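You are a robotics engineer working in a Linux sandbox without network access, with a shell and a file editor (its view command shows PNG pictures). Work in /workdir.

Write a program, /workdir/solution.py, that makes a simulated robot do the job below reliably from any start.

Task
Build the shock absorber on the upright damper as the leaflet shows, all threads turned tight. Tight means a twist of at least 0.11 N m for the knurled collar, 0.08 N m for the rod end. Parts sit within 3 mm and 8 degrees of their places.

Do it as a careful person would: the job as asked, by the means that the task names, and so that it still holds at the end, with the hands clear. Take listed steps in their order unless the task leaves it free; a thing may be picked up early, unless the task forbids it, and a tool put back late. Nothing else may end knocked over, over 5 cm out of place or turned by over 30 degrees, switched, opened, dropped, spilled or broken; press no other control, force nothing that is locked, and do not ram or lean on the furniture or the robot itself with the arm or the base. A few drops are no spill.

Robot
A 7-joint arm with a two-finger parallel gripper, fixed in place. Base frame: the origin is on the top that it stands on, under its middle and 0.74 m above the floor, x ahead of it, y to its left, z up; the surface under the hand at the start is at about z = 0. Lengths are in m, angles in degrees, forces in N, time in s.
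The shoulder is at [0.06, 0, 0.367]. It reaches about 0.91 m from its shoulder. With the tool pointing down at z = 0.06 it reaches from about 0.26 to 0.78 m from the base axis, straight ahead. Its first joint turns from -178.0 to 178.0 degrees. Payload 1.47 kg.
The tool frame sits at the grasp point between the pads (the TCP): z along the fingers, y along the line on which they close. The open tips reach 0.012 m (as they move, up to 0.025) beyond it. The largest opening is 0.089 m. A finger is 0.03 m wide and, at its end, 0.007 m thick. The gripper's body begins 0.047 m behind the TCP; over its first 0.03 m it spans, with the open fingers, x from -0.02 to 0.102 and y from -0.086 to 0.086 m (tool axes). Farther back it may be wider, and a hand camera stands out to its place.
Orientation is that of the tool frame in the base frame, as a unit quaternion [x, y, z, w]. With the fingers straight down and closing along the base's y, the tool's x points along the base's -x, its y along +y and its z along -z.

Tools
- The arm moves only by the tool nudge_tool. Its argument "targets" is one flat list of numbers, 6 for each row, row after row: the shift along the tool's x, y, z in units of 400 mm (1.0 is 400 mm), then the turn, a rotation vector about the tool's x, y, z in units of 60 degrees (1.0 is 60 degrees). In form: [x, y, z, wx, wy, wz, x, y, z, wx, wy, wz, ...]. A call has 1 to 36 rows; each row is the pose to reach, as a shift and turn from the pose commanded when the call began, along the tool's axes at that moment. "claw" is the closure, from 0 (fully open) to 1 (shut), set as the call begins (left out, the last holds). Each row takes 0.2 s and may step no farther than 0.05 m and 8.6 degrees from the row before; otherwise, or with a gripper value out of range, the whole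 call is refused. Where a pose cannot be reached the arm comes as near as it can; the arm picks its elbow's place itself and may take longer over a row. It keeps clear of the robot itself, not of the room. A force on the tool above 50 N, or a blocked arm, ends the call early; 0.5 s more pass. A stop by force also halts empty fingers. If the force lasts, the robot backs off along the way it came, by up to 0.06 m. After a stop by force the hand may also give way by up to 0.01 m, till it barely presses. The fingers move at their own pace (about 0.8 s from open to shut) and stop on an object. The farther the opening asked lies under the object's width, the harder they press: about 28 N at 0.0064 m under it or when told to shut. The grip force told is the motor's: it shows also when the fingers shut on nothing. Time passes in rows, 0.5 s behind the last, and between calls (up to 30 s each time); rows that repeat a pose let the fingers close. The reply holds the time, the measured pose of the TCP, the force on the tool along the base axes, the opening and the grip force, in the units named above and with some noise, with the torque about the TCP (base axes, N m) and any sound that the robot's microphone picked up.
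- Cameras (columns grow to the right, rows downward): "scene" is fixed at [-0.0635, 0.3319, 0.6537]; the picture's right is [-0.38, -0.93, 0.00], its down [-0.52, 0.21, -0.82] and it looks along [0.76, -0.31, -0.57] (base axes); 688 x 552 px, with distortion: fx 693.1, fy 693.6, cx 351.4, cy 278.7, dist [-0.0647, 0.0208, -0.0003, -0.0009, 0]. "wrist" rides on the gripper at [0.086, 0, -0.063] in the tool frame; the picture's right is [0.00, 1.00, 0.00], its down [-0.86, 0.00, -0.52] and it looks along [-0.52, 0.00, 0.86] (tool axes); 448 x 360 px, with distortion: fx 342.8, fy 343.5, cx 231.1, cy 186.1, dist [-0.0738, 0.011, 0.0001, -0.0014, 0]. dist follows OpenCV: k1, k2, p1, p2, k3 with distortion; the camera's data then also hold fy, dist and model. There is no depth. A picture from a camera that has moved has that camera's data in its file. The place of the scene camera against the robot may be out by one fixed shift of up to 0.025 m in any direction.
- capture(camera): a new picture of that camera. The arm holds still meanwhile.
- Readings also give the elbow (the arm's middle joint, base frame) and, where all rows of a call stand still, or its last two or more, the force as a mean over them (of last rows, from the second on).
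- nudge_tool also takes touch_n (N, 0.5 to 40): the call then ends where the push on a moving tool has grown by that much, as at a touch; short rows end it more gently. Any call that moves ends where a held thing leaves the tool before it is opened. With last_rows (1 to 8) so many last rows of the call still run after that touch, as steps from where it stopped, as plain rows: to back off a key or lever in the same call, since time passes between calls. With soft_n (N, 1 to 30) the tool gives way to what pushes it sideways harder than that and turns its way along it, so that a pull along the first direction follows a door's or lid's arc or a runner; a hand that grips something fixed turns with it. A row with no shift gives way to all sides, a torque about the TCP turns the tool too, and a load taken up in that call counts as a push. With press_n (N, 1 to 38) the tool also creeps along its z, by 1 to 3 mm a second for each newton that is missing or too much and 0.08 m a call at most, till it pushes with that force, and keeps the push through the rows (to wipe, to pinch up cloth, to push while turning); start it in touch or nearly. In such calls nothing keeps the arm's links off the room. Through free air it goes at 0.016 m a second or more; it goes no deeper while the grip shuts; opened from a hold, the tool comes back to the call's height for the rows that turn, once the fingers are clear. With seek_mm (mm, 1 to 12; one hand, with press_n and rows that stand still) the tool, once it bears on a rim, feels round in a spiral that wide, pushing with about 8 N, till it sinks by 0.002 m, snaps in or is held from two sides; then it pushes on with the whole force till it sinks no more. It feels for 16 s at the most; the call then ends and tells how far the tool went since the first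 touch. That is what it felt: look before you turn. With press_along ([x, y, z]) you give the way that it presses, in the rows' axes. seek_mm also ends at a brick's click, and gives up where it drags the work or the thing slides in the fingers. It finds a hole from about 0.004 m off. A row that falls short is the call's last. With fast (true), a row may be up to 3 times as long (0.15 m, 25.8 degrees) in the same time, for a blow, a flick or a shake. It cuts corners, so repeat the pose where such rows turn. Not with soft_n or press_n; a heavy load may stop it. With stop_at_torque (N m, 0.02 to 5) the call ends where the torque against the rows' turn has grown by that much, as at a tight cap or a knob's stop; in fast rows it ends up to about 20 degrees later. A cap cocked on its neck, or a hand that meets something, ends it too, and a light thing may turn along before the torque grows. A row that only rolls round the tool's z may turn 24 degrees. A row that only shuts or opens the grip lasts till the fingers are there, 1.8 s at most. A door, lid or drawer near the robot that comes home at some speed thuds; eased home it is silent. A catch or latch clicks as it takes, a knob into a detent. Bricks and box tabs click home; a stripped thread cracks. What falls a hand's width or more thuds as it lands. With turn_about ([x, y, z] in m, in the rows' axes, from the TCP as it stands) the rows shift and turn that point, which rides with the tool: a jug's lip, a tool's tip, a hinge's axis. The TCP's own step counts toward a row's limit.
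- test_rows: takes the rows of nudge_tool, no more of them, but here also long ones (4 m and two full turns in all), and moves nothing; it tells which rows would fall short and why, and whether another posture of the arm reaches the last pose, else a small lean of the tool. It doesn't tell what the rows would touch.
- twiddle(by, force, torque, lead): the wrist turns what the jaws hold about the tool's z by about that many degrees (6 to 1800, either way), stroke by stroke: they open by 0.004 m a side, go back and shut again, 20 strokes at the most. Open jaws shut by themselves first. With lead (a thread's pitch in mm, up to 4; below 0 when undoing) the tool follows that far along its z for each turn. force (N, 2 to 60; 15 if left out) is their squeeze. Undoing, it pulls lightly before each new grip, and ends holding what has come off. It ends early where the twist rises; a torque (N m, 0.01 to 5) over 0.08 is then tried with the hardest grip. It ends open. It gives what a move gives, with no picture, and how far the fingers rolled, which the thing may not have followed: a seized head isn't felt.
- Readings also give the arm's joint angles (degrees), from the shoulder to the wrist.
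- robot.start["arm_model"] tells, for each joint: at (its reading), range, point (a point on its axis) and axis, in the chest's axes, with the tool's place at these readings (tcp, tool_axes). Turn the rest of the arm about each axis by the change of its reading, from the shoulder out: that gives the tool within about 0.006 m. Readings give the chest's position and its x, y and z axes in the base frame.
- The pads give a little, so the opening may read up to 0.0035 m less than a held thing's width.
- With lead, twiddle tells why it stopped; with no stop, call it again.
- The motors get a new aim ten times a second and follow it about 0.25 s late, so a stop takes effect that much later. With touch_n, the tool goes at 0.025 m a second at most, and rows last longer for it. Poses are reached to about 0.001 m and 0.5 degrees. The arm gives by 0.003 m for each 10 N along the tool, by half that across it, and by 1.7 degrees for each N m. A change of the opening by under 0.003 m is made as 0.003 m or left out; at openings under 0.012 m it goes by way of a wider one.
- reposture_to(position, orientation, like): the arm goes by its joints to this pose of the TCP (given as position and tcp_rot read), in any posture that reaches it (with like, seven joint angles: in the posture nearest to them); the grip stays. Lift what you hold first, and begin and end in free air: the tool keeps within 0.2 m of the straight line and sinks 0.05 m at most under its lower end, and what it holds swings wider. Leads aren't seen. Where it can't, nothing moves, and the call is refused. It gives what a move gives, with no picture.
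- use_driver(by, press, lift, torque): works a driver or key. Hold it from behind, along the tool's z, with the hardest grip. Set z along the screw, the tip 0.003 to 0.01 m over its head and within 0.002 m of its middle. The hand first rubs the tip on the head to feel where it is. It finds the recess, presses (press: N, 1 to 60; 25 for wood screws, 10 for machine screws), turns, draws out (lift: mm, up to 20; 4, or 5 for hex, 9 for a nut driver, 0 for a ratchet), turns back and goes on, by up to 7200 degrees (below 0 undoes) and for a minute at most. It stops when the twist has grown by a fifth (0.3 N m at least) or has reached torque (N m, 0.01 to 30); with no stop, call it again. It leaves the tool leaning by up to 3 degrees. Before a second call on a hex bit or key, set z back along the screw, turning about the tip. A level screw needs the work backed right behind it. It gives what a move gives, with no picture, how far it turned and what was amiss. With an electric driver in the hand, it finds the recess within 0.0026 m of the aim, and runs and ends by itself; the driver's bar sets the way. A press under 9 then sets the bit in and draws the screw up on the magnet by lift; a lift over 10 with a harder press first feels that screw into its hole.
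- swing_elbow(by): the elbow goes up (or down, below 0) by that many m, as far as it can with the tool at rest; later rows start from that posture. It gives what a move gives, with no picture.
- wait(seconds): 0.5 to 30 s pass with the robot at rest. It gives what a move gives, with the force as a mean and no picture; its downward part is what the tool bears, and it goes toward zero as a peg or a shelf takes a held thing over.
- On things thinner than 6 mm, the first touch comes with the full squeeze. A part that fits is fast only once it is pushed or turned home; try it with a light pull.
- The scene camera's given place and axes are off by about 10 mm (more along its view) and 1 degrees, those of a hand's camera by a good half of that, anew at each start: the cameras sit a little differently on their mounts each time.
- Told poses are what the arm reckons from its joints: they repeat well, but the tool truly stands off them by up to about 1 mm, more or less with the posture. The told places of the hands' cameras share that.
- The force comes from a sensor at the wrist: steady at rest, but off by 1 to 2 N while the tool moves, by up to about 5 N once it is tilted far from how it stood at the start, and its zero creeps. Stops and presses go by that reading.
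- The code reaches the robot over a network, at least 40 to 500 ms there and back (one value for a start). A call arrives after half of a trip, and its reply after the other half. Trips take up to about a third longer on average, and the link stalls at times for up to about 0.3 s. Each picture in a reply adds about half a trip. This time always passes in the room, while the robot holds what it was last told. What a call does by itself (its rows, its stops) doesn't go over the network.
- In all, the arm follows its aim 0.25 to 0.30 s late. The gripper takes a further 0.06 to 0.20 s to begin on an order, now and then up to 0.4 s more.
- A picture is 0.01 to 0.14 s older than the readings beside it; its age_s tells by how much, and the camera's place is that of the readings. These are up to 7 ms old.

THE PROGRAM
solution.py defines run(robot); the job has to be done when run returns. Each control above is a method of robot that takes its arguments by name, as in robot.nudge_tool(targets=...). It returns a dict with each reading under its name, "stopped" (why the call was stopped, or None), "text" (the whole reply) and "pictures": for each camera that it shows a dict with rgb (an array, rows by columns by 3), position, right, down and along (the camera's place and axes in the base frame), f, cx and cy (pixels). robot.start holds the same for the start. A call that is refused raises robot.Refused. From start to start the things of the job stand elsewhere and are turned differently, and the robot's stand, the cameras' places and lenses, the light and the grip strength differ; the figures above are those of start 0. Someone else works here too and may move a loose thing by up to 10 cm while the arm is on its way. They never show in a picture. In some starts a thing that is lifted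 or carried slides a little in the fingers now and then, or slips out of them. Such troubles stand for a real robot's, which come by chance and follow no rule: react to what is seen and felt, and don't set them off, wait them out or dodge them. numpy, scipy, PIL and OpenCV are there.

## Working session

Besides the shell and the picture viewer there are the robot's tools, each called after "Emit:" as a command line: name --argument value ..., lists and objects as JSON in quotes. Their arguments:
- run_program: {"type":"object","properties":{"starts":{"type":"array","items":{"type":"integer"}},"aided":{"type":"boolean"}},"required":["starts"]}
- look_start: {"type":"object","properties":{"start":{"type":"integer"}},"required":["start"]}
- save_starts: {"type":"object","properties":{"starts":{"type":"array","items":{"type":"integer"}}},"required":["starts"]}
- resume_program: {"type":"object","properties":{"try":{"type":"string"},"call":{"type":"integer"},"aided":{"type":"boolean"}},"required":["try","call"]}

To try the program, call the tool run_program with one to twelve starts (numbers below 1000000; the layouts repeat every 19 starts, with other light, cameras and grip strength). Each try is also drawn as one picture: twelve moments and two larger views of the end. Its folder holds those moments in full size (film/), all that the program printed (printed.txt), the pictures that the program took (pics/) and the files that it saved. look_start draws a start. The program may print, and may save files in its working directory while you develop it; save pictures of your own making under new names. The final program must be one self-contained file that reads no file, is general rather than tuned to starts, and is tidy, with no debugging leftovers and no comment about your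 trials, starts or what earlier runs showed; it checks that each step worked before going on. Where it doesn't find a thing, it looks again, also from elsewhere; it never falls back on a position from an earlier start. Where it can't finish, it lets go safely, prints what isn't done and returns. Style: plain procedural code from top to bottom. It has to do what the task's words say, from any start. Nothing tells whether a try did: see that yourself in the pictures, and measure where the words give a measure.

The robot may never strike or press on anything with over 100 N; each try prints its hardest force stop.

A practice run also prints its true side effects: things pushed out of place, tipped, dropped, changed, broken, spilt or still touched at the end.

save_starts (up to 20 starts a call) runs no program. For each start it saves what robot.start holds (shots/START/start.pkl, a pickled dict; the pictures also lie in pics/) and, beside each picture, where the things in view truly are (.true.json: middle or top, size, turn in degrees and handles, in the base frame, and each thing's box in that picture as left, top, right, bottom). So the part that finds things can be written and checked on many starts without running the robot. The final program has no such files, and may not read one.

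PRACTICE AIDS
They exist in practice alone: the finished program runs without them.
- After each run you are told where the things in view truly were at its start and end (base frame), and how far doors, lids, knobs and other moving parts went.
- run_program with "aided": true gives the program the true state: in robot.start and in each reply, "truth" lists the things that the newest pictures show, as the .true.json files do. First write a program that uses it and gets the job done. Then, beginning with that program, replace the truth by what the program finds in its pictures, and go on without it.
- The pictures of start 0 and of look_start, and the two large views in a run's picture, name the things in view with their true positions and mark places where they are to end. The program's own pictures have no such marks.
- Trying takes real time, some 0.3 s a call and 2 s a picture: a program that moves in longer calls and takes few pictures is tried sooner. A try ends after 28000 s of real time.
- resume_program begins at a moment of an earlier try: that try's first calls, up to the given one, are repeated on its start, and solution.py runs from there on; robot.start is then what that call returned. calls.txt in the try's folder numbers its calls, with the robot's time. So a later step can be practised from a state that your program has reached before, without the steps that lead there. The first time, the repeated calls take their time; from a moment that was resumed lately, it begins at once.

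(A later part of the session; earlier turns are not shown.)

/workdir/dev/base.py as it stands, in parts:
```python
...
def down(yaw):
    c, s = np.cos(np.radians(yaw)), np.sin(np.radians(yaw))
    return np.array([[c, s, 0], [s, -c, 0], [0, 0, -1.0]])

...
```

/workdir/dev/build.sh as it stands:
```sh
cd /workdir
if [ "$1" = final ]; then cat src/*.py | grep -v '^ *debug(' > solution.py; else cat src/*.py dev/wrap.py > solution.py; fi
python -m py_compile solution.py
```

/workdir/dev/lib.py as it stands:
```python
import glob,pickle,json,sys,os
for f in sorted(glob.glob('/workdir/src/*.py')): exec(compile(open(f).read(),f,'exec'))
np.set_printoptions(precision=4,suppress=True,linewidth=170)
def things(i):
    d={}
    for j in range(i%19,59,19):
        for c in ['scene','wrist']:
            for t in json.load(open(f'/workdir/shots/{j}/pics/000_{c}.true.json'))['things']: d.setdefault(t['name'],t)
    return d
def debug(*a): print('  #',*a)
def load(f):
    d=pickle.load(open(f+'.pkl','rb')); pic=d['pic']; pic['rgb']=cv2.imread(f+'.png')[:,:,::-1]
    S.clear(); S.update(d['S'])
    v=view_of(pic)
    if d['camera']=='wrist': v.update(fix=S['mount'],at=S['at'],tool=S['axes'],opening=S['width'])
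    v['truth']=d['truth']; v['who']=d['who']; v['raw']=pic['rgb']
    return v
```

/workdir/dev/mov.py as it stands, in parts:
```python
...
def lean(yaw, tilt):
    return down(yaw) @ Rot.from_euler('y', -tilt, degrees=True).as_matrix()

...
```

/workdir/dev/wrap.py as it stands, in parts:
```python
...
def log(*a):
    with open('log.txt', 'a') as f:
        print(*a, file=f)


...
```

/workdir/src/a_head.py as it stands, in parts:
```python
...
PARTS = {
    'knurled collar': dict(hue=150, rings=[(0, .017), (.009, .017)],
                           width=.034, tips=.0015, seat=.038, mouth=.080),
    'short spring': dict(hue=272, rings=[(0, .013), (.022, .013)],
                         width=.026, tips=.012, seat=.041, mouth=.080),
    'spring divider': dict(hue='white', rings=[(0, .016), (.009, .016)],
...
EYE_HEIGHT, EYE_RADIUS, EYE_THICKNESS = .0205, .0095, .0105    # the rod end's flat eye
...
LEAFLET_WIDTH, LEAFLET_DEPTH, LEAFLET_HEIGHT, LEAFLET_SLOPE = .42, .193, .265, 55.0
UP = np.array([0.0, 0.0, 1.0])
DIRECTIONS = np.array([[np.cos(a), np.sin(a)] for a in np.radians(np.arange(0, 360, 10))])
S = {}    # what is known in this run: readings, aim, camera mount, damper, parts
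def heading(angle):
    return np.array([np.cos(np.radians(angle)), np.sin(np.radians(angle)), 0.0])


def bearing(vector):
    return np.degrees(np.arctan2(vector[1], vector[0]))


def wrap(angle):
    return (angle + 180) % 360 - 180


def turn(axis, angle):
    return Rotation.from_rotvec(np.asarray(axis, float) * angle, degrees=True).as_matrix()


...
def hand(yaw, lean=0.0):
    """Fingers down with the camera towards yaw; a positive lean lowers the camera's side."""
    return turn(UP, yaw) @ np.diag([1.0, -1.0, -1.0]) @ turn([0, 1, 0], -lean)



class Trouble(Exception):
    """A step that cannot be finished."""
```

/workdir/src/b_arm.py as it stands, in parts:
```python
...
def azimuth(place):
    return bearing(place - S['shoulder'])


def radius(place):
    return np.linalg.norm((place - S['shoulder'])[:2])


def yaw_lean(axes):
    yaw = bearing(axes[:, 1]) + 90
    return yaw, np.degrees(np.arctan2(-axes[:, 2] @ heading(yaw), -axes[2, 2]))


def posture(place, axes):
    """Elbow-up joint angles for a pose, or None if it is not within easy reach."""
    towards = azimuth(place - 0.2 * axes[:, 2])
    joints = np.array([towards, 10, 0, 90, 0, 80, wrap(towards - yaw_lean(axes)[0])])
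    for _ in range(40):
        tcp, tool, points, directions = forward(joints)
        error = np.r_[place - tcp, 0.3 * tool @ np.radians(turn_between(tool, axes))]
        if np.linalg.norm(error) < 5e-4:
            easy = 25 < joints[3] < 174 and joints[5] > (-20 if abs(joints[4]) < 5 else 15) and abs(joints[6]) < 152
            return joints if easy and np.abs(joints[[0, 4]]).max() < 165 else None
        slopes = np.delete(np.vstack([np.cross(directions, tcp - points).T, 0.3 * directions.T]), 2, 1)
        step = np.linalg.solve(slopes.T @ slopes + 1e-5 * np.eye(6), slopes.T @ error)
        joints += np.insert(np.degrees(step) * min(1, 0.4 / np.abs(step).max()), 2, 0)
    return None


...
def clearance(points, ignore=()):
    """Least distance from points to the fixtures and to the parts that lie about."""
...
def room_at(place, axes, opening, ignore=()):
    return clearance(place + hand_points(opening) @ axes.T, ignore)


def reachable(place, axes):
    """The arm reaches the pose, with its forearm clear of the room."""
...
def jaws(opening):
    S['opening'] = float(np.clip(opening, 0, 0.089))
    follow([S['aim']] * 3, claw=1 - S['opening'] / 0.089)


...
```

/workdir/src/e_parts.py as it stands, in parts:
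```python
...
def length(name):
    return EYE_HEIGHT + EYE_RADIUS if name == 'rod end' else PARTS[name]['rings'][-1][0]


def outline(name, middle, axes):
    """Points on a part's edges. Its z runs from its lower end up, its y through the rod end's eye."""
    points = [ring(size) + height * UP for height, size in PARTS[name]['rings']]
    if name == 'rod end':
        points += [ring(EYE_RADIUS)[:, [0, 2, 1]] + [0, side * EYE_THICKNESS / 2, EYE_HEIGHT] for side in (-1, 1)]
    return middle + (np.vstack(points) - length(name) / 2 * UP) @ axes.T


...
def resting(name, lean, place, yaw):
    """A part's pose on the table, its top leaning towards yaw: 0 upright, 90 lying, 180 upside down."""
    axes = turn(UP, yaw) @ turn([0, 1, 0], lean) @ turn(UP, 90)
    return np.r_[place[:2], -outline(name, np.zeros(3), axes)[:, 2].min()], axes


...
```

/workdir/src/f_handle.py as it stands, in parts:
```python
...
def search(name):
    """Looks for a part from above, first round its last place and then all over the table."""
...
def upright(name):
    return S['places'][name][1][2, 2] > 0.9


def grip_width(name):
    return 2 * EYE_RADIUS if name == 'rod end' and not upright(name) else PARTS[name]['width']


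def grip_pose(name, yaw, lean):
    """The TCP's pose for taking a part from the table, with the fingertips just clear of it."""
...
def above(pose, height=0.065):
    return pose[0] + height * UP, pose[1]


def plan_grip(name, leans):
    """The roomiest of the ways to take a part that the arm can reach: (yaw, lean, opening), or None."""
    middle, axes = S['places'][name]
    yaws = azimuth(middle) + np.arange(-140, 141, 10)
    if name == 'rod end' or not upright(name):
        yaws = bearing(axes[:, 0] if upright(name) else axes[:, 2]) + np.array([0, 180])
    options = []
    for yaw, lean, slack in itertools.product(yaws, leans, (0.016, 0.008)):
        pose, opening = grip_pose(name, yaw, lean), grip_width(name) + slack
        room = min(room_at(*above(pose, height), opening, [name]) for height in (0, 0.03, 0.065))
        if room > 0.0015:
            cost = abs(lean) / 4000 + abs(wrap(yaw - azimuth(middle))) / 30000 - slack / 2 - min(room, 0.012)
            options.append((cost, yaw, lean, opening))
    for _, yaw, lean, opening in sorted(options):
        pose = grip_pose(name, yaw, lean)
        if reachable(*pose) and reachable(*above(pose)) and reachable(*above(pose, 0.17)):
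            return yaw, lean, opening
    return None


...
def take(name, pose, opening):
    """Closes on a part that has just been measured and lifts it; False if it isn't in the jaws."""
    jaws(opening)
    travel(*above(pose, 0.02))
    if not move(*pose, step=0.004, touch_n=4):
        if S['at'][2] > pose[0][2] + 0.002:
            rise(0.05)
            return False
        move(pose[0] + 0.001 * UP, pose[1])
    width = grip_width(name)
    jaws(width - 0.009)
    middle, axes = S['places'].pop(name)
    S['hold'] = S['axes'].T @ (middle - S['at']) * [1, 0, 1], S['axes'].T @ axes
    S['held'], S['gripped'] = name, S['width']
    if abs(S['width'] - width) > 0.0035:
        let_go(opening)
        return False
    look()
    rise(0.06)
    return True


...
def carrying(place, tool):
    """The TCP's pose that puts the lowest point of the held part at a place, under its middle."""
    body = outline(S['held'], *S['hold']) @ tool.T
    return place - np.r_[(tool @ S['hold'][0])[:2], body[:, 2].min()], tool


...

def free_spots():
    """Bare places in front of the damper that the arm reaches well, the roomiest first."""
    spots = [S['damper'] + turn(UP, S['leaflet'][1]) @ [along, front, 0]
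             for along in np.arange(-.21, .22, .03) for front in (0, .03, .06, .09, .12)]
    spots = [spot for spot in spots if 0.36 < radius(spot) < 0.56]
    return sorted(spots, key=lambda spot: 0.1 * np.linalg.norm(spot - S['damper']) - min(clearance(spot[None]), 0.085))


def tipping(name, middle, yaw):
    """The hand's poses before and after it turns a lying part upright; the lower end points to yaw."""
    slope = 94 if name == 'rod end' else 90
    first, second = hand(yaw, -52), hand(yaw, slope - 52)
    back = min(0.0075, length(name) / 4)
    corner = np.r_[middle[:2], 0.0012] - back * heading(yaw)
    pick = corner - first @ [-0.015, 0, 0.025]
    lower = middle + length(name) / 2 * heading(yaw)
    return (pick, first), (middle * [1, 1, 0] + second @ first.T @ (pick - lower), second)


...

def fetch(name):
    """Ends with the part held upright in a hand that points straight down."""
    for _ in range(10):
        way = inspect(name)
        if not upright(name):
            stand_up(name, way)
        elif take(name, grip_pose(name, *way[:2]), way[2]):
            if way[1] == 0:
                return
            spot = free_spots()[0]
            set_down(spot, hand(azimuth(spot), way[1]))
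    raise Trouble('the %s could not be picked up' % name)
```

```bash
cd /workdir && cat src/c_cam.py src/d_find.py src/e_parts.py
```

```text
# ---------------------------------------------------------------- pictures

def view_of(picture):
    rgb = cv2.GaussianBlur(picture['rgb'].astype(np.float32), (0, 0), 0.6) + 6
    return dict(rgb=rgb, origin=np.array(picture['position'], float), fix=np.zeros(6),
                axes=np.array([picture['right'], picture['down'], picture['along']], float).T,
                matrix=np.array([[picture['f'], 0, picture['cx']],
                                 [0, picture.get('fy', picture['f']), picture['cy']], [0, 0, 1]]),
                dist=np.array(picture.get('dist', np.zeros(5)), float))


def camera_pose(view):
    fix = view['fix']
    return (view['origin'] + view['axes'] @ fix[:3],
            view['axes'] @ Rotation.from_rotvec(fix[3:]).as_matrix())


def project(view, points):
    origin, axes = camera_pose(view)
    local = (np.asarray(points) - origin) @ axes
    depth = np.maximum(local[..., 2], 1e-3)
    x, y = np.clip(local[..., 0] / depth, -1.5, 1.5), np.clip(local[..., 1] / depth, -1.5, 1.5)
    k1, k2, p1, p2, k3 = view['dist']
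    r2 = x * x + y * y
    gain = 1 + r2 * (k1 + r2 * (k2 + r2 * k3))
    u = x * gain + 2 * p1 * x * y + p2 * (r2 + 2 * x * x)
    v = y * gain + p1 * (r2 + 2 * y * y) + 2 * p2 * x * y
    m = view['matrix']
    return np.stack([m[0, 0] * u + m[0, 2], m[1, 1] * v + m[1, 2]], -1)


def on_level(view, pixel, height):
    """Where the ray through a pixel meets the given height."""
    origin, axes = camera_pose(view)
    x, y = cv2.undistortPoints(np.array([[pixel]], float), view['matrix'], view['dist'])[0, 0]
    ray = axes @ [x, y, 1.0]
    return origin + ray * (height - origin[2]) / min(ray[2], -1e-3)


def sample(view, image, points):
    """The image at a grid of points in the room; zero where they are out of the picture."""
    pixels = project(view, points).astype(np.float32)
    return cv2.remap(image, pixels[..., 0], pixels[..., 1], cv2.INTER_LINEAR)


def ring(radius, count=48):
    angles = np.arange(count) * 2 * np.pi / count
    return radius * np.stack([np.cos(angles), np.sin(angles), 0 * angles], -1)


def tints(rgb):
    """Logarithms of red over green, blue over green, and brightness."""
    logs = np.log(np.maximum(rgb, 1))
    return logs[..., 0] - logs[..., 1], logs[..., 2] - logs[..., 1], logs.mean(-1)


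def spot_damper(view):
    """Rough place of the damper: a blue cap on a dark green plate on the bare table."""
    red, blue, _ = tints(view['rgb'])
    count, _, stats, middles = cv2.connectedComponentsWithStats((blue - red > 0.7).astype(np.uint8))
    best, best_score = None, 0.12
    for k in range(1, count):
        place = on_level(view, middles[k], 0.026) * [1, 1, 0]
        distance = np.linalg.norm(place - view['origin'])
        size = np.sqrt(stats[k, cv2.CC_STAT_AREA]) * distance / view['matrix'][0, 0]
        if not (0.005 < size < 0.05 and 0.2 < np.linalg.norm(place) < 0.85):
            continue
        bands = []
        for radii in ((0.022, 0.026, 0.030), (0.065, 0.075, 0.085)):
            seen = sample(view, view['rgb'], np.array([ring(r) + place + 0.005 * UP for r in radii]))
            seen = seen[seen.min(-1) > 5]
            if len(seen) > 70:
                bands.append([np.median(t) for t in tints(seen)])
        if len(bands) == 2:
            plate, table = bands
            score = table[0] - plate[0]
            if table[0] - table[1] > 0.05 and table[2] - plate[2] < 0.95 and plate[1] < 0.25 and score > best_score:
                best, best_score = place, score
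    return best


def spot_screws(view, place, yaws):
    """The plate's middle, its heading and the pixels of its screw heads (None where hidden)."""
    step, half = 0.0005, 160
    x, y = np.meshgrid(*2 * [np.arange(-half, half + 1) * step])
    grid = np.stack([place[0] + x, place[1] + y, 0 * x + SCREWS[0, 2]], -1)
    flat = np.log(np.maximum(sample(view, np.ascontiguousarray(view['rgb'][..., 0]), grid), 6))
    disc = cv2.getStructuringElement(cv2.MORPH_ELLIPSE, (23, 23))
    heads = cv2.morphologyEx(cv2.GaussianBlur(flat, (0, 0), 1), cv2.MORPH_TOPHAT, disc)
    heads = np.minimum(heads, 0.6)
    spots = cv2.GaussianBlur(heads, (0, 0), 3) - cv2.GaussianBlur(heads, (0, 0), 9)
    reach, best = 55, (-1, None, None)
    for yaw in yaws:
        offsets = np.rint(SCREWS @ turn(UP, yaw).T / step).astype(int)[:, :2] + half - reach
        total = sum(spots[j:j + 2 * reach + 1, i:i + 2 * reach + 1] for i, j in offsets)
        _, score, _, corner = cv2.minMaxLoc(total)
        if score > best[0]:
            best = (score, yaw, offsets + corner)
    score, yaw, cells = best
    pixels = []
    for i, j in cells:
        patch = flat[j - 13:j + 14, i - 13:i + 14]
        rim = np.concatenate([patch[0], patch[-1], patch[:, 0], patch[:, -1]])
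        _, labels = cv2.connectedComponents((patch > np.median(rim) + 0.4).astype(np.uint8))
        inner = [k for k in np.unique(labels[8:19, 8:19]) if k]
        head = np.isin(labels, inner).astype(np.uint8)
        pixels.append(None)
        if head.any() and not (head[[0, -1]].any() or head[:, [0, -1]].any()):
            moments = cv2.moments(cv2.convexHull(cv2.findNonZero(head)))
            if 80 < moments['m00'] < 330:
                middle = np.array([moments['m10'], moments['m01'], 0]) / moments['m00']
                pixels[-1] = project(view, grid[j - 13, i - 13] + middle * step)
    middle = np.mean([grid[j, i] for i, j in cells], 0) * [1, 1, 0]
    return middle, yaw, pixels



# ---------------------------------------------------------------- finding the damper and the leaflet

def look():
    view = view_of(S['robot'].capture(camera='wrist')['pictures']['wrist'])
    view.update(fix=S['mount'], at=S['at'], tool=S['axes'], opening=S['width'])
    return view


def viewpoint(target, distance):
    """A pose from which the hand's camera looks down at a point, or None."""
    for yaw, lean in itertools.product((0, 40, -40, 80, -80), (-15, -30, 0, -40)):
        axes = hand(azimuth(target) + yaw, lean)
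        place = target - axes @ (S['lens'] + distance * S['gaze'])
        if room_at(place, axes, 0.089) > 0.02 and reachable(place, axes):
            return place, axes
    return None


def damper_guesses():
    """Likely places of the damper, from the first pictures and then from a look around."""
    for picture in S['robot'].start['pictures'].values():
        yield spot_damper(view_of(picture))
    towards = azimuth(S['at'])
    tucked = S['shoulder'] * [1, 1, 0] + 0.25 * heading(towards) + 0.45 * UP
    travel(tucked, S['aim'][1])
    yield spot_damper(view_of(S['robot'].capture(camera='scene')['pictures']['scene']))
    for yaw in (140, 95, 45, -45, -95, -140):
        travel(tucked, hand(towards + yaw))
        yield spot_damper(look())


def find_damper():
    for guess in damper_guesses():
        if guess is None:
            continue
        roll = wrap(yaw_lean(S['aim'][1])[0] - azimuth(S['at']))
        above = guess + 0.37 * UP
        move(np.r_[S['aim'][0][:2], above[2]])
        travel(above, hand(azimuth(above) + np.clip(roll, -140, 140)))
        pose = viewpoint(guess, 0.43)
        if pose is not None:
            travel(*pose)
        view = look()
        place = spot_damper(view)
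        if place is not None:
            place, yaw, pixels = spot_screws(view, place, azimuth(place) + np.arange(-90, 90, 2))
            if sum(pixel is not None for pixel in pixels) >= 2:
                return place, yaw
    raise Trouble('the damper was not found')


def calibrate(place, yaw):
    """Fits the damper's place and the camera's mount to the plate's screws, seen from all round."""
    sightings = []
    for roll, height, aside, lean in ((0, .30, .07, 0), (0, .17, 0, 0), (-60, .17, .03, 0), (-125, .17, 0, 0),
                                      (-90, .28, .04, 0), (0, .22, 0, -20), (60, .17, .03, 0),
                                      (125, .17, 0, 0), (90, .28, .04, 0), (0, .19, .06, 0)):
        towards = azimuth(place) + roll
        travel(place + aside * heading(towards) + height * UP, hand(towards, lean))
        view = look()
        _, _, pixels = spot_screws(view, place, yaw + np.arange(-4, 5, 2))
        sightings += [(view, k, pixel) for k, pixel in enumerate(pixels) if pixel is not None]

    def misses(guess):
        screws = SCREWS @ turn(UP, guess[8]).T + [guess[6], guess[7], 0]
        return np.concatenate([project(dict(view, fix=guess[:6]), screws[k]) - pixel
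                               for view, k, pixel in sightings] + [guess[:6] / 0.05])

    fit = least_squares(misses, np.r_[np.zeros(6), place[:2], yaw], loss='soft_l1', f_scale=0.5, x_scale='jac')
    if len(sightings) < 16 or np.median(np.abs(fit.fun)) > 1.0:
        raise Trouble('the damper could not be measured')
    S['mount'], S['damper'], S['along'] = fit.x[:6], np.r_[fit.x[6:8], 0], fit.x[8]
    debug('calib', len(sightings), np.median(np.abs(fit.fun)), np.abs(fit.fun).max(), fit.x)


def find_leaflet(views):
    """The middle of the leaflet's foot and its heading, with its front to the left of that."""
    kinds = []    # per view: 1 for the paper, -1 for the brown table, 0 for the rest
    for view in views:
        red, blue, light = tints(view['rgb'])
        paper = (blue - red > -0.06) & (light > np.percentile(light, 99) - 0.5)
        paper = cv2.morphologyEx(paper.astype(np.uint8), cv2.MORPH_CLOSE, np.ones((5, 5)))
        _, labels, stats, _ = cv2.connectedComponentsWithStats(paper)
        sheet = np.isin(labels, 1 + np.flatnonzero(stats[1:, cv2.CC_STAT_AREA] > 3000))
        kinds.append(np.where(sheet, 1, np.where(red - blue > 0.06, -1, 0)).astype(np.float32))
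    along, back = np.meshgrid(np.arange(-.46, .46, .002), np.arange(.02, .24, .001))
    span, best = int(LEAFLET_WIDTH / .002), (0, None, None)
    for yaw in np.add.outer([0, 180], S['along'] + np.arange(-12, 12.1, 0.5)).ravel():
        grid = S['damper'] + along[..., None] * heading(yaw) + back[..., None] * heading(yaw - 90)
        seen = np.clip(sum(sample(view, kind, grid) for view, kind in zip(views, kinds)), -1, 1)
        seen = cv2.blur(seen, (1, 5))
        step = np.roll(seen, -3, 0) - np.maximum(np.roll(seen, 3, 0), -0.5)
        score = cv2.blur(step, (span, 1), borderType=cv2.BORDER_CONSTANT)[6:-6]
        row, column = np.unravel_index(np.argmax(score), score.shape)
        if score[row, column] > best[0]:
            best = score[row, column], grid[row + 6, column], yaw
    debug('leaflet', best)
    if best[0] < 0.5:
        raise Trouble('the leaflet was not found')
    return best[1:]


# ---------------------------------------------------------------- finding the parts

def length(name):
    return EYE_HEIGHT + EYE_RADIUS if name == 'rod end' else PARTS[name]['rings'][-1][0]


def outline(name, middle, axes):
    """Points on a part's edges. Its z runs from its lower end up, its y through the rod end's eye."""
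    points = [ring(size) + height * UP for height, size in PARTS[name]['rings']]
    if name == 'rod end':
        points += [ring(EYE_RADIUS)[:, [0, 2, 1]] + [0, side * EYE_THICKNESS / 2, EYE_HEIGHT] for side in (-1, 1)]
    return middle + (np.vstack(points) - length(name) / 2 * UP) @ axes.T


def open_ground(view):
    """The pixels in which neither a fixture nor a finger hides the table."""
    rows, columns = view['rgb'].shape[:2]
    pixels = np.stack(np.meshgrid(np.arange(1.5, columns, 4), np.arange(1.5, rows, 4)), -1)
    origin, axes = camera_pose(view)
    rays = cv2.undistortPoints(pixels.reshape(-1, 1, 2), view['matrix'], view['dist'])[:, 0]
    rays = np.c_[rays, np.ones(len(rays))] @ axes.T
    rays /= np.maximum(-rays[:, 2:], 0.05)
    gaps = np.min([fixture_gaps(origin + rays * (origin[2] - height))
                   for height in np.arange(0.002, min(origin[2], LEAFLET_HEIGHT), 0.012)], 0)
    free = (cv2.resize(gaps.reshape(pixels.shape[:2]), (columns, rows)) > 0.001).astype(np.uint8)
    points = hand_points(view['opening'])
    for side in (-1, 1):
        finger = points[(points[:, 1] * side > 0) & (points[:, 2] > -0.031)]
        hull = cv2.convexHull(project(view, view['at'] + finger @ view['tool'].T).astype(np.int32))
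        cv2.fillConvexPoly(free, hull, 0)
    return cv2.erode(free, np.ones((5, 5)), borderType=cv2.BORDER_CONSTANT, borderValue=0) > 0


def contrasts(view, free):
    """The tints of each pixel less those of the table around it."""
    span = 0.075 * view['matrix'][0, 0] / view['origin'][2]
    shrink = 15 / span
    small = cv2.resize(view['rgb'], None, fx=shrink, fy=shrink, interpolation=cv2.INTER_AREA)
    hidden = cv2.resize((~free).astype(np.float32), small.shape[1::-1], interpolation=cv2.INTER_AREA) > 0.1
    small = cv2.inpaint(np.clip(small, 0, 255).astype(np.uint8), hidden.astype(np.uint8), 3, cv2.INPAINT_NS)
    table = cv2.resize(cv2.medianBlur(small, 15).astype(np.float32), free.shape[::-1])
    return [own - around for own, around in zip(tints(view['rgb']), tints(table))]


def likeness(name, red, blue, light):
    """How strongly each pixel shows the part's colour."""
    hue, strength = PARTS[name]['hue'], np.hypot(red, blue)
    if hue == 'white':
        return 1.3 * light * (strength < 0.3)
    if hue == 'black':
        return (0.6 * -light + 0.5 * np.clip(blue - red, -0.4, 0.3)) * (strength < 0.42)
    off = np.abs(wrap(np.degrees(np.arctan2(blue, red)) - hue))
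    return strength * (off < (15 if 250 < hue < 330 else 25))


def resting(name, lean, place, yaw):
    """A part's pose on the table, its top leaning towards yaw: 0 upright, 90 lying, 180 upside down."""
    axes = turn(UP, yaw) @ turn([0, 1, 0], lean) @ turn(UP, 90)
    return np.r_[place[:2], -outline(name, np.zeros(3), axes)[:, 2].min()], axes


def silhouette(view, name, strength, blob, free):
    """How far a blob extends in each of a ring of directions, and where that is its own edge."""
    plain = PARTS[name]['hue'] in ('white', 'black')
    grow = int(0.006 * view['matrix'][0, 0] / view['origin'][2]) | 1 if plain else 3
    near = cv2.fillConvexPoly(np.zeros(blob.shape, np.uint8), cv2.convexHull(np.argwhere(blob)[:, ::-1]), 1)
    near = cv2.dilate(near, cv2.getStructuringElement(cv2.MORPH_ELLIPSE, (grow, grow))) * free
    if plain:    # shadows blur the tints of these, but only their own edges are sharp
        logs = cv2.GaussianBlur(np.log(view['rgb']), (0, 0), 0.7) * 1000
        slopes = [cv2.Sobel(logs, cv2.CV_32F, *way, scale=1 / 8).astype(np.int16) for way in ((1, 0), (0, 1))]
        least = max(50, 7 * np.median(np.abs(slopes[0][free])))
        pixels = np.argwhere(cv2.Canny(*slopes, least, 2 * least, L2gradient=True) * near)[:, ::-1]
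    else:
        x, y, width, height = cv2.boundingRect(near)
        fine = cv2.resize((strength * near)[y:y + height, x:x + width], None, fx=3, fy=3)
        pixels = (np.argwhere(fine > 0.42 * np.percentile(strength[blob], 75))[:, ::-1] - 1) / 3 + [x, y]
    if len(pixels) < 12:
        return None, np.zeros(len(DIRECTIONS), bool)
    extents = pixels @ DIRECTIONS.T
    outer = np.rint(pixels[extents.argmax(0)]).astype(int)
    return extents.max(0), cv2.erode(free.astype(np.uint8), np.ones((5, 5)))[outer[:, 1], outer[:, 0]] > 0


def fit_outline(view, name, pose_of, guess, extents, own, boss=None):
    """Fits pose_of(values) to a silhouette; gives the values and the misfit in m."""
    scale = np.linalg.norm(pose_of(guess)[0] - view['origin']) / view['matrix'][0, 0] * 1000

    def misses(values):
        middle, axes = pose_of(values[1:])
        model = (project(view, outline(name, middle, axes)) @ DIRECTIONS.T).max(0)
        result = [((model - extents) * scale + values[0])[own], 3 * values[:1]]
        if boss is not None:
            eye = middle + axes[:, 2] * (EYE_HEIGHT - length(name) / 2) + EYE_THICKNESS / 2 * UP
            result += 4 * [(project(view, eye) - boss) * scale]
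        return np.concatenate(result)

    fit = least_squares(misses, np.r_[0, guess], loss='soft_l1', f_scale=0.5, x_scale='jac', max_nfev=15)
    return fit.x[1:], np.sqrt(np.mean(fit.fun ** 2)) / 1000


def spot_boss(light, blob, pixel):
    """The pixel in the middle of the bright ring on the rod end's eye."""
    reach = int(0.0055 / pixel) + 1
    distance = np.hypot(*np.mgrid[-reach:reach + 1, -reach:reach + 1]) * pixel
    bright, dark = np.exp(-((distance - 0.0028) / 0.001) ** 2), np.exp(-((distance - 0.0052) / 0.001) ** 2)
    response = cv2.filter2D(light, -1, bright / bright.sum() - dark / dark.sum())
    near = cv2.dilate(blob.astype(np.uint8), np.ones((reach + 2, reach + 2)))
    return np.array(cv2.minMaxLoc(response, near)[3], float)


def spot_part(view, name, free, colours):
    """The best match for a loose part in a view: (misfit, pose, share of its outline seen), or None."""
    strength = likeness(name, *colours).astype(np.float32) * free
    joined = cv2.morphologyEx((strength > 0.2).astype(np.uint8), cv2.MORPH_CLOSE, np.ones((7, 7)))
    count, labels, stats, middles = cv2.connectedComponentsWithStats(joined)
    across = max(length(name), PARTS[name]['width'])
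    stances = [(0, 0), (90, 0), (90, 60), (90, 120)]
    if name == 'rod end':
        stances = [(0, 0), (0, 90), (94, 0), (94, 90), (94, 180), (94, 270)]
    best = None
    for k in range(1, count):
        place = on_level(view, middles[k], length(name) / 2 if name != 'rod end' else 0.006)
        pixel = np.linalg.norm(place - view['origin']) / view['matrix'][0, 0]
        blob = (labels == k) & (strength > 0.2)
        if not 0.4 * across < stats[k, 2:4].max() * pixel < 2.2 * across or np.percentile(strength[blob], 75) < 0.3:
            continue
        extents, own = silhouette(view, name, strength, blob, free)
        for lean, yaw in stances if own.mean() > 0.6 else ():
            boss = spot_boss(colours[2], blob, pixel) if lean == 94 else None
            values, misfit = fit_outline(view, name, lambda v: resting(name, lean, v, v[2]),
                                         np.r_[place[:2], yaw], extents, own, boss)
            misfit += 0.3 * pixel * (lean == 90) + 0.001 * (1 - own.mean())
            if misfit < 0.0012 + 0.7 * pixel and (best is None or misfit < best[0]):
                best = misfit, resting(name, lean, values, values[2]), own.mean()
    return best


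def spot_parts(view, names):
    """The matches of the named parts in a view; the coloured ones come first and hide what is behind."""
    free = open_ground(view)
    colours, found = contrasts(view, free), {}
    taken = (np.hypot(*colours[:2]) > 0.55) & free
    taken = cv2.morphologyEx(taken.astype(np.uint8), cv2.MORPH_OPEN, np.ones((2, 2)))
    for name in sorted(names, key=lambda name: {'white': 1, 'black': 2}.get(PARTS[name]['hue'], 0)):
        plain = PARTS[name]['hue'] in ('white', 'black')
        match = spot_part(view, name, free & ~(plain & (cv2.dilate(taken, np.ones((7, 7))) > 0)), colours)
        if match:
            found[name] = match
            cv2.fillConvexPoly(taken, cv2.convexHull(project(view, outline(name, *match[1])).astype(np.int32)), 1)
    return found
```

```bash
cd /workdir && ls runs/ && ls runs/020* | head -30 && cat dev/t2.py dev/mont.py; nproc; free -g
```

```text
002_start7
003_start0
004_start0
005_start0
006_start0
007_start0
008_start0
009_start0
010_start0
011_start17
012_start0
013_start0
014_start0
015_start0
018_start0
018_start12
018_start24
018_start7
019_start1
019_start10
019_start11
019_start13
019_start14
019_start16
019_start2
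019_start3
019_start4
019_start6
019_start8
019_start9
020_start0
020_start1
runs/020_start0:
000.pkl
000.png
001.pkl
001.png
002.pkl
002.png
003.pkl
003.png
004.pkl
004.png
005.pkl
005.png
006.pkl
006.png
007.pkl
007.png
008.pkl
008.png
009.pkl
009.png
010.pkl
010.png
011.pkl
011.png
012.pkl
012.png
013.pkl
013.png
014.pkl
exec(open('dev/lib.py').read())
v=load(sorted(glob.glob('runs/020_start1/*.pkl'))[-1][:-4])
name='rod end'
for spot in free_spots()[:3]:
    print(spot,radius(spot))
    for side in (-90,90,-60,60,-120,120):
        yaw=azimuth(spot)+side
        P=tipping(name,spot+.006*UP,yaw)
        print(side,[(round(room_at(*p,0.035,[name]),3),None if (q:=posture(*p)) is None else np.round(q).astype(int).tolist(),bool(reachable(*p))) for p in P])
print(P)
import sys,cv2,numpy as np,os
# usage: mont.py out cols scale files...
out,cols,sc=sys.argv[1],int(sys.argv[2]),float(sys.argv[3])
ims=[]
for f in sys.argv[4:]:
    im=cv2.imread(f)
    im=cv2.resize(im,None,fx=sc,fy=sc,interpolation=cv2.INTER_CUBIC if sc>=1 else cv2.INTER_AREA)
    if ims: im=cv2.resize(im,ims[0].shape[1::-1])
    cv2.putText(im,os.path.basename(f)[:-4],(3,14),0,0.5,(0,255,255),1)
    ims.append(im)
while len(ims)%cols: ims.append(ims[0]*0)
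cv2.imwrite(out,np.vstack([np.hstack(ims[i:i+cols]) for i in range(0,len(ims),cols)]))
2
               total        used        free      shared  buff/cache   available
Mem:               3           0           3           0           0           3
Swap:              0           0           0
```

View /workdir/start0/pics/000_scene.png

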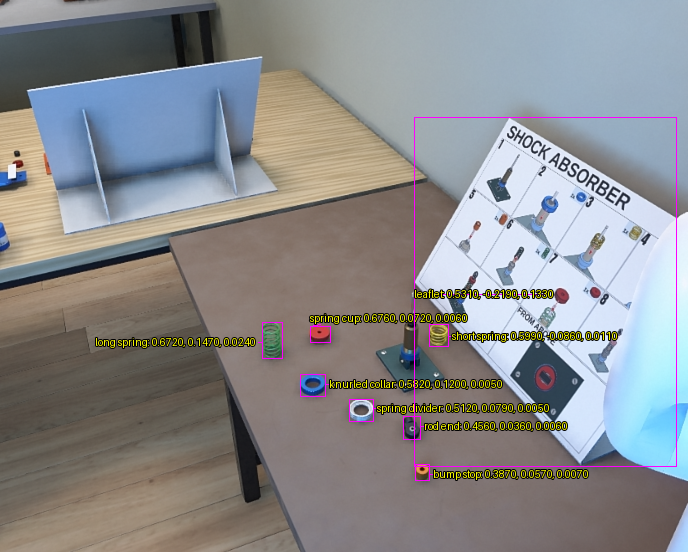

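```bash
cd /workdir && ls runs/020_start0 | grep -v -E '^[0-9]{3}\.(pkl|png)' ; cat runs/020_start0/printed.txt | head -20; grep -n 'TRUE' runs/020_start0/log.txt | cut -c1-170 | head -20; python - <<'E'
exec(open('dev/lib.py').read())
print(json.dumps(things(0)['rod end'])); print(json.dumps(things(0)['leaflet']));print(things(0).keys())
import pickle
s=pickle.load(open('shots/0/start.pkl','rb')); print(s['arm_model']['range'])
E
```

```text
calls.txt
film
film.png
log.txt
pics
printed.txt
solution.py
Not finished: the rod end was not found within reach
44:c39 PIC 015 wrist look<take<fetch TRUE in hand [ 0.4  0.6 21.3] tilt 0 yaw -11.0
47:c42 PIC 016 wrist look<put_on TRUE in hand [ 0.   0.9 21.9] tilt 0 yaw -23.0
151:c124 PIC 020 wrist look<take<fetch TRUE in hand [-1.6  0.  25.8] tilt 0 yaw 87.0
154:c127 PIC 021 wrist look<put_on TRUE in hand [-0.9  1.  25.6] tilt 0 yaw 7.0
173:c143 PIC 024 wrist look<take<fetch TRUE in hand [ 1.3  0.7 21.1] tilt 0 yaw -142.0
177:c147 PIC 025 wrist look<put_on TRUE in hand [ 1.1  0.7 21.1] tilt 0 yaw -152.0
194:c161 PIC 028 wrist look<take<fetch TRUE in hand [ 1.1  0.9 21.2] tilt 0 yaw 68.0
199:c166 PIC 029 wrist look<put_on TRUE in hand [ 1.6  1.1 21.2] tilt 0 yaw 59.0
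215:c179 PIC 032 wrist look<take<fetch TRUE in hand [ 0.3  0.9 30.8] tilt 0 yaw 160.0
218:c182 PIC 033 wrist look<put_on TRUE in hand [ 0.2  1.3 31. ] tilt 0 yaw 147.0
234:c195 PIC 036 wrist look<take<fetch TRUE in hand [ 0.2  1.  21.9] tilt 0 yaw 105.0
237:c198 PIC 037 wrist look<put_on TRUE in hand [ 0.5  0.5 21.6] tilt 0 yaw 99.0
{"name": "rod end", "centre": [0.456, 0.036, 0.006], "size": [0.019, 0.013, 0.03], "yaw": -103.0, "tilt": 94, "foot_top_z": [-0.001, 0.014], "box": [403, 416, 420, 439]}
{"name": "leaflet", "centre": [0.531, -0.219, 0.133], "size": [0.42, 0.193, 0.265], "yaw": -180.0, "tilt": 0, "foot_top_z": [0.0, 0.265], "box": [414, 117, 676, 466]}
dict_keys(['short spring', 'spring divider', 'bump stop', 'long spring', 'spring cup', 'knurled collar', 'rod end', 'leaflet'])
[[-175.0, 175.0], [-116.0, 118.0], [-175.0, 175.0], [-3.0, 181.0], [-175.0, 175.0], [-95.0, 178.0], [-175.0, 175.0]]
```

```bash
cd /workdir && python - <<'E'
import re
p='src/f_handle.py'
s=open(p).read()

s=s.replace('''def grip_width(name):
    return 2 * EYE_RADIUS if name == 'rod end' and not upright(name) else PARTS[name]['width']
''','''def grip_width(name, tool):
    """The part's size between the jaws."""
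    return PARTS[name]['width'] if upright(name) else np.ptp(outline(name, *S['places'][name]) @ tool[:, 1])
''')
s=s.replace('''    if name == 'rod end':
        middle = middle + (EYE_HEIGHT - length(name) / 2) * axes[:, 2]
''','''    if name == 'rod end' and abs(axes[:, 2] @ tool[:, 1]) < 0.5:
        middle = middle + (EYE_HEIGHT - length(name) / 2) * axes[:, 2]
''')
s=s.replace('''    if name == 'rod end' or not upright(name):
        yaws = bearing(axes[:, 0] if upright(name) else axes[:, 2]) + np.array([0, 180])
''','''    if not upright(name):
        yaws = bearing(axes[:, 2]) + np.array([0, 180, 90, 270])
    elif name == 'rod end':
        yaws = bearing(axes[:, 0]) + np.array([0, 180])
''')
s=s.replace('''        pose, opening = grip_pose(name, yaw, lean), grip_width(name) + slack
''','''        pose = grip_pose(name, yaw, lean)
        opening = grip_width(name, pose[1]) + slack
''')
s=s.replace('''            cost = abs(lean) / 4000 + abs(wrap(yaw - azimuth(middle))) / 30000 - slack / 2 - min(room, 0.012)
''','''            cost = (abs(lean) / 4000 + abs(wrap(yaw - azimuth(middle))) / 30000 - slack / 2 - min(room, 0.012)
                    + 0.02 * abs(axes[:, 2] @ pose[1][:, 1]))
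''')
s=s.replace('''    width = grip_width(name)
    jaws(width - 0.009)''','''    width = grip_width(name, pose[1])
    jaws(width - 0.009)''')
a=s.index('def tipping(')
b=s.index('def fetch(')
s=s[:a]+'''def workable(pose, opening, ignore):
    """There is room for the hand at a pose and over it, and the arm gets there."""
    poses = [above(pose, height) for height in (0, 0.05)]
    return all(room_at(*pose, opening, ignore) > 0.008 for pose in poses) and all(reachable(*pose) for pose in poses)


def tipping(name, middle, yaw):
    """The hand's pose for taking a lying part from behind, its lower end pointing to yaw."""
    tool = hand(yaw, -TIPPING_LEAN)
    corner = np.r_[middle[:2], 0.0012] - min(0.0075, length(name) / 4) * heading(yaw)
    return corner - tool @ [-0.015, 0, 0.025], tool


def standing_place(name, lean):
    """A bare spot, and the hand's axes, for standing a part down with the hand at the given lean."""
    for spot, side in itertools.product(free_spots(name), (0, 30, -30, 60, -60, 90, -90, 120, -120)):
        yaw = azimuth(spot) + side
        tool = hand(yaw, lean)
        pose = spot + (0.6 * length(name) + 0.005) * UP - 0.02 * tool[:, 2], tool
        retakes = [(spot + 0.035 * UP, hand(yaw + quarter)) for quarter in (-90, 90)]
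        if workable(pose, 0.05, [name]) and any(workable(retake, 0.05, [name]) for retake in retakes):
            return spot, tool
    raise Trouble('there is no room to put the %s down' % name)


def stand_up(name, way):
    """Turns a lying part upright, or first lays it where there is room for that."""
    middle, axes = S['places'][name]
    lower = bearing(-axes[:, 2])
    opening = np.ptp(outline(name, middle, axes) @ heading(lower + 90)) + 0.016
    for flip in (0,) if name in ('rod end', 'spring cup') else (0, 180):
        pose = tipping(name, middle, lower + flip)
        if workable(pose, opening, [name]):
            S['places'][name] = middle, turn(UP, flip) @ axes
            if take(name, pose, opening):
                set_down(*standing_place(name, np.degrees(np.arccos(axes[2, 2])) - TIPPING_LEAN))
            return
    for spot, side in itertools.product(free_spots(name), (0, 30, -30, 60, -60, 90, -90, 120, -120)):
        yaw = azimuth(spot) + side
        tool = turn(UP, yaw - lower) @ hand(*way[:2])
        if (all(workable(tipping(name, spot, yaw + error), opening + 0.006, [name]) for error in (-10, 10))
                and workable((spot + 0.002 * UP - 0.025 * tool[:, 2], tool), way[2], [name])):
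            if take(name, grip_pose(name, *way[:2]), way[2]):
                set_down(spot, tool)
            return
    raise Trouble('there is no room to stand the %s up' % name)


'''+s[b:]
s=s.replace('''            spot = free_spots()[0]
            set_down(spot, hand(azimuth(spot), way[1]))
''','''            set_down(*standing_place(name, way[1]))
''')
s=s.replace('''def free_spots():
    """Bare places in front of the damper that the arm reaches well, the roomiest first."""
    spots = [S['damper'] + turn(UP, S['leaflet'][1]) @ [along, front, 0]
             for along in np.arange(-.21, .22, .03) for front in (0, .03, .06, .09, .12)]
    spots = [spot for spot in spots if 0.36 < radius(spot) < 0.56]
    return sorted(spots, key=lambda spot: 0.1 * np.linalg.norm(spot - S['damper']) - min(clearance(spot[None]), 0.085))
''','''def free_spots(name):
    """Bare places for a part, in front of the damper and well within reach, the roomiest first."""
    spots = [S['damper'] + turn(UP, S['leaflet'][1]) @ [along, front, 0]
             for along in np.arange(-.21, .22, .03) for front in (0, .03, .06, .09, .12, .15)]
    rooms = [(min(clearance(spot[None], [name]), 0.1), spot) for spot in spots if 0.36 < radius(spot) < 0.58]
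    rooms.sort(key=lambda item: 0.1 * np.linalg.norm(item[1] - S['damper']) - item[0])
    return [spot for room, spot in rooms if room > 0.035]
''')
open(p,'w').write(s)
p='src/a_head.py'
s=open(p).read()
s=s.replace("UP = np.array","TIPPING_LEAN = 52                                              # of the hand, as it takes a lying part\nUP = np.array")
s=s.replace("-lean)\n\n\n\nclass","-lean)\n\n\nclass")
open(p,'w').write(s)
p='src/b_arm.py'
s=open(p).read()
s=s.replace("abs(joints[6]) < 152","abs(joints[6]) < 160")
open(p,'w').write(s)
E
cat > dev/plan.py <<'E'
# offline check of the rod end planning over all layouts with random places
exec(open('dev/lib.py').read())
import time
rng=np.random.default_rng(int(sys.argv[1]) if len(sys.argv)>1 else 0)
runs={}
for d in sorted(glob.glob('runs/01[89]_*')+glob.glob('runs/02[0-9]_*')):
    runs[int(d.split('start')[1])%19]=d
def fake_take(name,pose,opening):
    middle,axes=S['places'].pop(name)
    S['hold']=pose[1].T@(middle-pose[0]),pose[1].T@axes; S['held']=name
    steps.append('take(l%d)'%round(yaw_lean(pose[1])[1])); return True
def fake_down(place,tool):
    pose=carrying(place,tool); name=S['held']
    ok=reachable(*pose)
    steps.append('down(l%d,r%.2f,room%d%s)'%(round(yaw_lean(tool)[1]),radius(place),1000*room_at(*pose,0.035),'' if ok else ' UNREACH'))
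    S['places'][name]=pose[0]+pose[1]@S['hold'][0],pose[1]@S['hold'][1]; S['held']=None
take,set_down=fake_take,fake_down
def inspect(name):
    way=plan_grip(name,[0]) or plan_grip(name,[-10,10,-20,20,-30,30])
    if way is None: raise Trouble('no way')
    return way
bad=0;n=0
for k,d in sorted(runs.items()):
    fs=[f for f in sorted(glob.glob(d+'/*.pkl')) if 'leaflet' in pickle.load(open(f,'rb'))['S']]
    if not fs: continue
    for rep in range(int(sys.argv[2]) if len(sys.argv)>2 else 3):
        load(fs[0][:-4]); S['fitted']=list(PARTS)[:6]; S['held']=None
        c=np.array(things(k)['rod end']['centre'])
        S['places']={}
        while True:
            p=c+(rng.uniform(0,0.1)*heading(rng.uniform(0,360)) if rep else 0)
            if clearance(p[None])>0.03 or not rep: break
        S['places']={'rod end':resting('rod end',94,p,rng.uniform(0,360))}
        steps=[];t=time.time();n+=1
        try: fetch('rod end')
        except Trouble as e: steps.append('FAIL '+str(e)); bad+=1
        if 'FAIL' in steps[-1] or len(steps)>5 or 'UNREACH' in ''.join(steps) or time.time()-t>8: print(k,rep,'r%.2f'%radius(p),'%.1fs'%(time.time()-t),' '.join(steps))
print(n,bad)
E
time python dev/plan.py 0 4
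```

```text
12 2 r0.18 0.2s FAIL no way
56 1
real	0m17.668s
user	0m17.292s
sys	0m0.223s
```

```bash
cd /workdir && cat > dev/sum.py <<'E'
# compact summary of run logs: python dev/sum.py runs/NNN_*
import sys,re,numpy as np
for d in sorted(sys.argv[1:],key=lambda d:int(d.split('start')[1])):
    L=open(d+'/log.txt').read().split('\n')
    pr=open(d+'/printed.txt').read().strip().split('\n')[-1][:150]
    t=[l for l in L if re.match(r'c\d+ t',l)][-1].split()[:2]
    print('==',d.split('/')[-1],*t,pr)
    out=[];ref=None
    for l in L:
        m=re.search(r'PIC (\d+) wrist (\S+) TRUE in hand \[(.*)\] tilt (\S+)',l)
        if m:
            v=np.array(m[3].split(),float)
            if 'take' in m[2]: ref=v
            elif ref is not None and (np.linalg.norm(v-ref)>1.5 or float(m[4])>2 and 'put_on' in m[2]): out.append('SLIDE@%s %s tilt %s'%(m[1],np.round(v-ref,1),m[4]))
        if l.startswith('  # tight') or l.startswith('  # !'): out.append(re.sub(r'(\d\.\d{3})\d+',r'\1',l[4:])[:130])
        if 'SOUND' in l: out.append(l.split()[0]+' '+l.split()[4]+' '+l[l.index('SOUND'):][:60])
        if 'STOP' in l and not re.search('put_on|sweep|set_down',l): out.append(' '.join(l.split()[:5])+' '+l[l.index('STOP'):][:70])
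    for o in out: print('   ',o)
E
sh dev/build.sh
```

```text
(no output)
```

Emit:
run_program --starts '[0,1,2,3]' --aided true

```text
start 0: the program ran to its end; ended at 488 s after 302 calls; force stops 0; side effects: none; picture: runs/021_start0/film.png
truly, at the start (base frame, m): short spring middle [0.599, -0.086, 0.011], turned 87.0 degrees; spring divider middle [0.512, 0.079, 0.005], turned -142.0 degrees; bump stop middle [0.387, 0.057, 0.007], turned 68.0 degrees; long spring middle [0.672, 0.147, 0.024], turned 160.0 degrees; spring cup middle [0.676, 0.072, 0.006], turned 105.0 degrees; knurled collar middle [0.582, 0.12, 0.005], turned -11.0 degrees; rod end middle [0.456, 0.036, 0.006], turned -103.0 degrees; leaflet middle [0.531, -0.219, 0.133], turned -180.0 degrees
truly, at the end (base frame, m): short spring middle [0.564, -0.02, 0.052], turned 10.0 degrees; spring divider middle [0.565, -0.02, 0.065], turned -153.0 degrees; bump stop middle [0.565, -0.02, 0.088], turned 72.0 degrees; long spring middle [0.565, -0.02, 0.09], turned 147.0 degrees; spring cup middle [0.565, -0.02, 0.116], turned 100.0 degrees; knurled collar middle [0.565, -0.02, 0.037], turned -19.0 degrees; rod end middle [0.564, 0.131, 0.006], turned -136.0 degrees; leaflet middle [0.531, -0.219, 0.133], turned -180.0 degrees
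Not finished: the rod end could not be picked up

start 1: the program ran to its end; ended at 557 s after 322 calls; force stops 0; side effects: none; picture: runs/021_start1/film.png
truly, at the start (base frame, m): short spring middle [0.351, 0.485, 0.011], turned 167.0 degrees; spring divider middle [0.335, 0.292, 0.005], turned -108.0 degrees; bump stop middle [0.418, 0.459, 0.007], turned -56.0 degrees; long spring middle [0.323, 0.416, 0.024], turned 158.0 degrees; spring cup middle [0.289, 0.508, 0.006], turned -48.0 degrees; knurled collar middle [0.528, 0.557, 0.005], turned -14.0 degrees; rod end middle [0.475, 0.483, 0.006], turned 24.0 degrees; leaflet middle [0.542, 0.232, 0.133], turned -135.0 degrees
truly, at the end (base frame, m): short spring middle [0.413, 0.385, 0.052], turned 149.0 degrees; spring divider middle [0.413, 0.385, 0.065], turned -80.0 degrees; bump stop middle [0.414, 0.385, 0.088], turned -102.0 degrees; long spring middle [0.414, 0.385, 0.09], turned 154.0 degrees; spring cup middle [0.413, 0.385, 0.116], turned -65.0 degrees; knurled collar middle [0.414, 0.385, 0.037], turned -19.0 degrees; rod end middle [0.305, 0.493, 0.006], turned -88.0 degrees; leaflet middle [0.542, 0.232, 0.133], turned -135.0 degrees
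Not finished: the rod end could not be picked up

start 2: the program ran to its end; ended at 522 s after 291 calls; force stops 0; side effects: none; picture: runs/021_start2/film.png
truly, at the start (base frame, m): short spring middle [0.571, 0.017, 0.011], turned 80.0 degrees; spring divider middle [0.493, 0.07, 0.005], turned 119.0 degrees; bump stop middle [0.232, 0.126, 0.007], turned -116.0 degrees; long spring middle [0.309, 0.094, 0.024], turned -126.0 degrees; spring cup middle [0.736, 0.02, 0.006], turned -125.0 degrees; knurled collar middle [0.297, -0.068, 0.005], turned 161.0 degrees; rod end middle [0.468, -0.083, 0.006], turned 129.0 degrees; leaflet middle [0.395, -0.224, 0.133], turned -180.0 degrees
truly, at the end (base frame, m): short spring middle [0.416, -0.02, 0.052], turned 74.0 degrees; spring divider middle [0.415, -0.019, 0.065], turned 108.0 degrees; bump stop middle [0.415, -0.02, 0.088], turned -175.0 degrees; long spring middle [0.415, -0.019, 0.09], turned -148.0 degrees; spring cup middle [0.415, -0.019, 0.116], turned -123.0 degrees; knurled collar middle [0.415, -0.02, 0.037], turned 46.0 degrees; rod end middle [0.411, 0.134, 0.015], turned -71.0 degrees; leaflet middle [0.395, -0.224, 0.133], turned -180.0 degrees
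Not finished: the arm does not get to where it is needed

start 3: the program ran to its end; ended at 465 s after 253 calls; force stops 0; side effects: shock end is still touched; picture: runs/021_start3/film.png
truly, at the start (base frame, m): short spring middle [0.413, 0.375, 0.011], turned 116.0 degrees; spring divider middle [0.302, 0.055, 0.005], turned -100.0 degrees; bump stop middle [0.571, 0.379, 0.007], turned -56.0 degrees; long spring middle [0.481, 0.306, 0.024], turned 85.0 degrees; spring cup middle [0.326, 0.265, 0.006], turned 80.0 degrees; knurled collar middle [0.384, 0.162, 0.005], turned -24.0 degrees; rod end middle [0.296, 0.196, 0.006], turned -121.0 degrees
truly, at the end (base frame, m): short spring middle [0.413, 0.245, 0.052], turned 118.0 degrees; spring divider middle [0.414, 0.244, 0.065], turned -67.0 degrees; bump stop middle [0.414, 0.244, 0.088], turned -36.0 degrees; long spring middle [0.413, 0.245, 0.09], turned 94.0 degrees; spring cup middle [0.414, 0.244, 0.119], turned 78.0 degrees; knurled collar middle [0.414, 0.244, 0.037], turned -11.0 degrees; rod end middle [0.415, 0.246, 0.145], turned 46.0 degrees; leaflet middle [0.544, 0.086, 0.133], turned -135.0 degrees
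Not finished: the rod end does not go on
```

```bash
cd /workdir && python dev/sum.py runs/021_*; awk '/# way rod end/{f=1} f' runs/021_start0/log.txt | grep -E '#|TRUE|STOP' | cut -c1-190 | head -24
```

```text
== 021_start0 c302 t488 Not finished: the rod end could not be picked up
    tight knurled collar 0.364 1436.935 -11.935
== 021_start1 c322 t557 Not finished: the rod end could not be picked up
    tight knurled collar 0.216 1804.700 -20.200
== 021_start2 c291 t522 Not finished: the arm does not get to where it is needed
    tight knurled collar 0.384 1575.718 89.060
    SLIDE@033 [ 0.7 -0.3 -1.7] tilt 0
== 021_start3 c253 t465 Not finished: the rod end does not go on
    tight knurled collar 0.526 1439.864 -14.864
    SLIDE@029 [ 1.5 -0.1  0.3] tilt 0
  # way rod end (np.float64(438.11384154831944), 0, np.float64(0.04671168183741613))
  # scan {'rod end': ([455.4, 36.3, 6.3], np.float64(-0.1), np.float64(0.4), np.float64(0.9))}
c212 PIC 040 wrist look<take<stand_up<fetch TRUE in hand [-0.8 -0.8 18.9] tilt 90 yaw -103.0
c216 t376 nud 12 move<set_down<stand_up<fetch {'touch_n': 2} p [565.1 131.1  25.9] yl 44.6 0.2 e [ 0.5 -0.1  3. ] F [-0.2, 0.2, 0.0] T [-0.02, -0.06, 0.01] w 0.0291 j [ 16  41  -1 114   1  2
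  # way rod end (np.float64(314.85808284202545), 0, np.float64(0.03500284765504673))
  # scan {'rod end': ([569.4, 126.0, 15.0], np.float64(1.0), np.float64(0.9), np.float64(1.0))}
  # way rod end (np.float64(323.80812191285105), 0, 0.026500000000000003)
  # scan {'rod end': ([569.8, 126.1, 15.0], np.float64(1.0), np.float64(0.9), np.float64(1.0))}
  # way rod end (np.float64(303.9085901060013), 0, 0.026500000000000003)
  # scan {'rod end': ([568.0, 125.4, 15.0], np.float64(1.0), np.float64(1.1), np.float64(1.0))}
  # way rod end (np.float64(325.0521663865932), 0, 0.026500000000000003)
  # scan {'rod end': ([569.9, 126.5, 15.0], np.float64(1.0), np.float64(0.9), np.float64(1.0))}
  # way rod end (np.float64(303.72958090791974), 0, 0.026500000000000003)
  # scan {'rod end': ([568.0, 125.5, 15.0], np.float64(1.0), np.float64(1.0), np.float64(1.0))}
  # way rod end (np.float64(325.5856370244718), 0, 0.026500000000000003)
  # scan {'rod end': ([569.4, 126.6, 15.0], np.float64(1.0), np.float64(0.9), np.float64(1.0))}
  # way rod end (np.float64(303.80837661035383), 0, 0.026500000000000003)
  # scan {'rod end': ([567.9, 125.5, 15.0], np.float64(1.0), np.float64(1.0), np.float64(1.0))}
  # way rod end (np.float64(325.5227536842608), 0, 0.026500000000000003)
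  # scan {'rod end': ([569.4, 126.7, 15.0], np.float64(1.0), np.float64(0.9), np.float64(1.0))}
  # way rod end (np.float64(304.32301590681396), 0, 0.026500000000000003)
  # scan {'rod end': ([567.7, 125.8, 15.0], np.float64(1.0), np.float64(1.0), np.float64(1.0))}
  # way rod end (np.float64(324.9815581620088), 0, 0.026500000000000003)
  # scan {'rod end': ([569.4, 126.6, 15.0], np.float64(1.0), np.float64(0.9), np.float64(1.0))}
```

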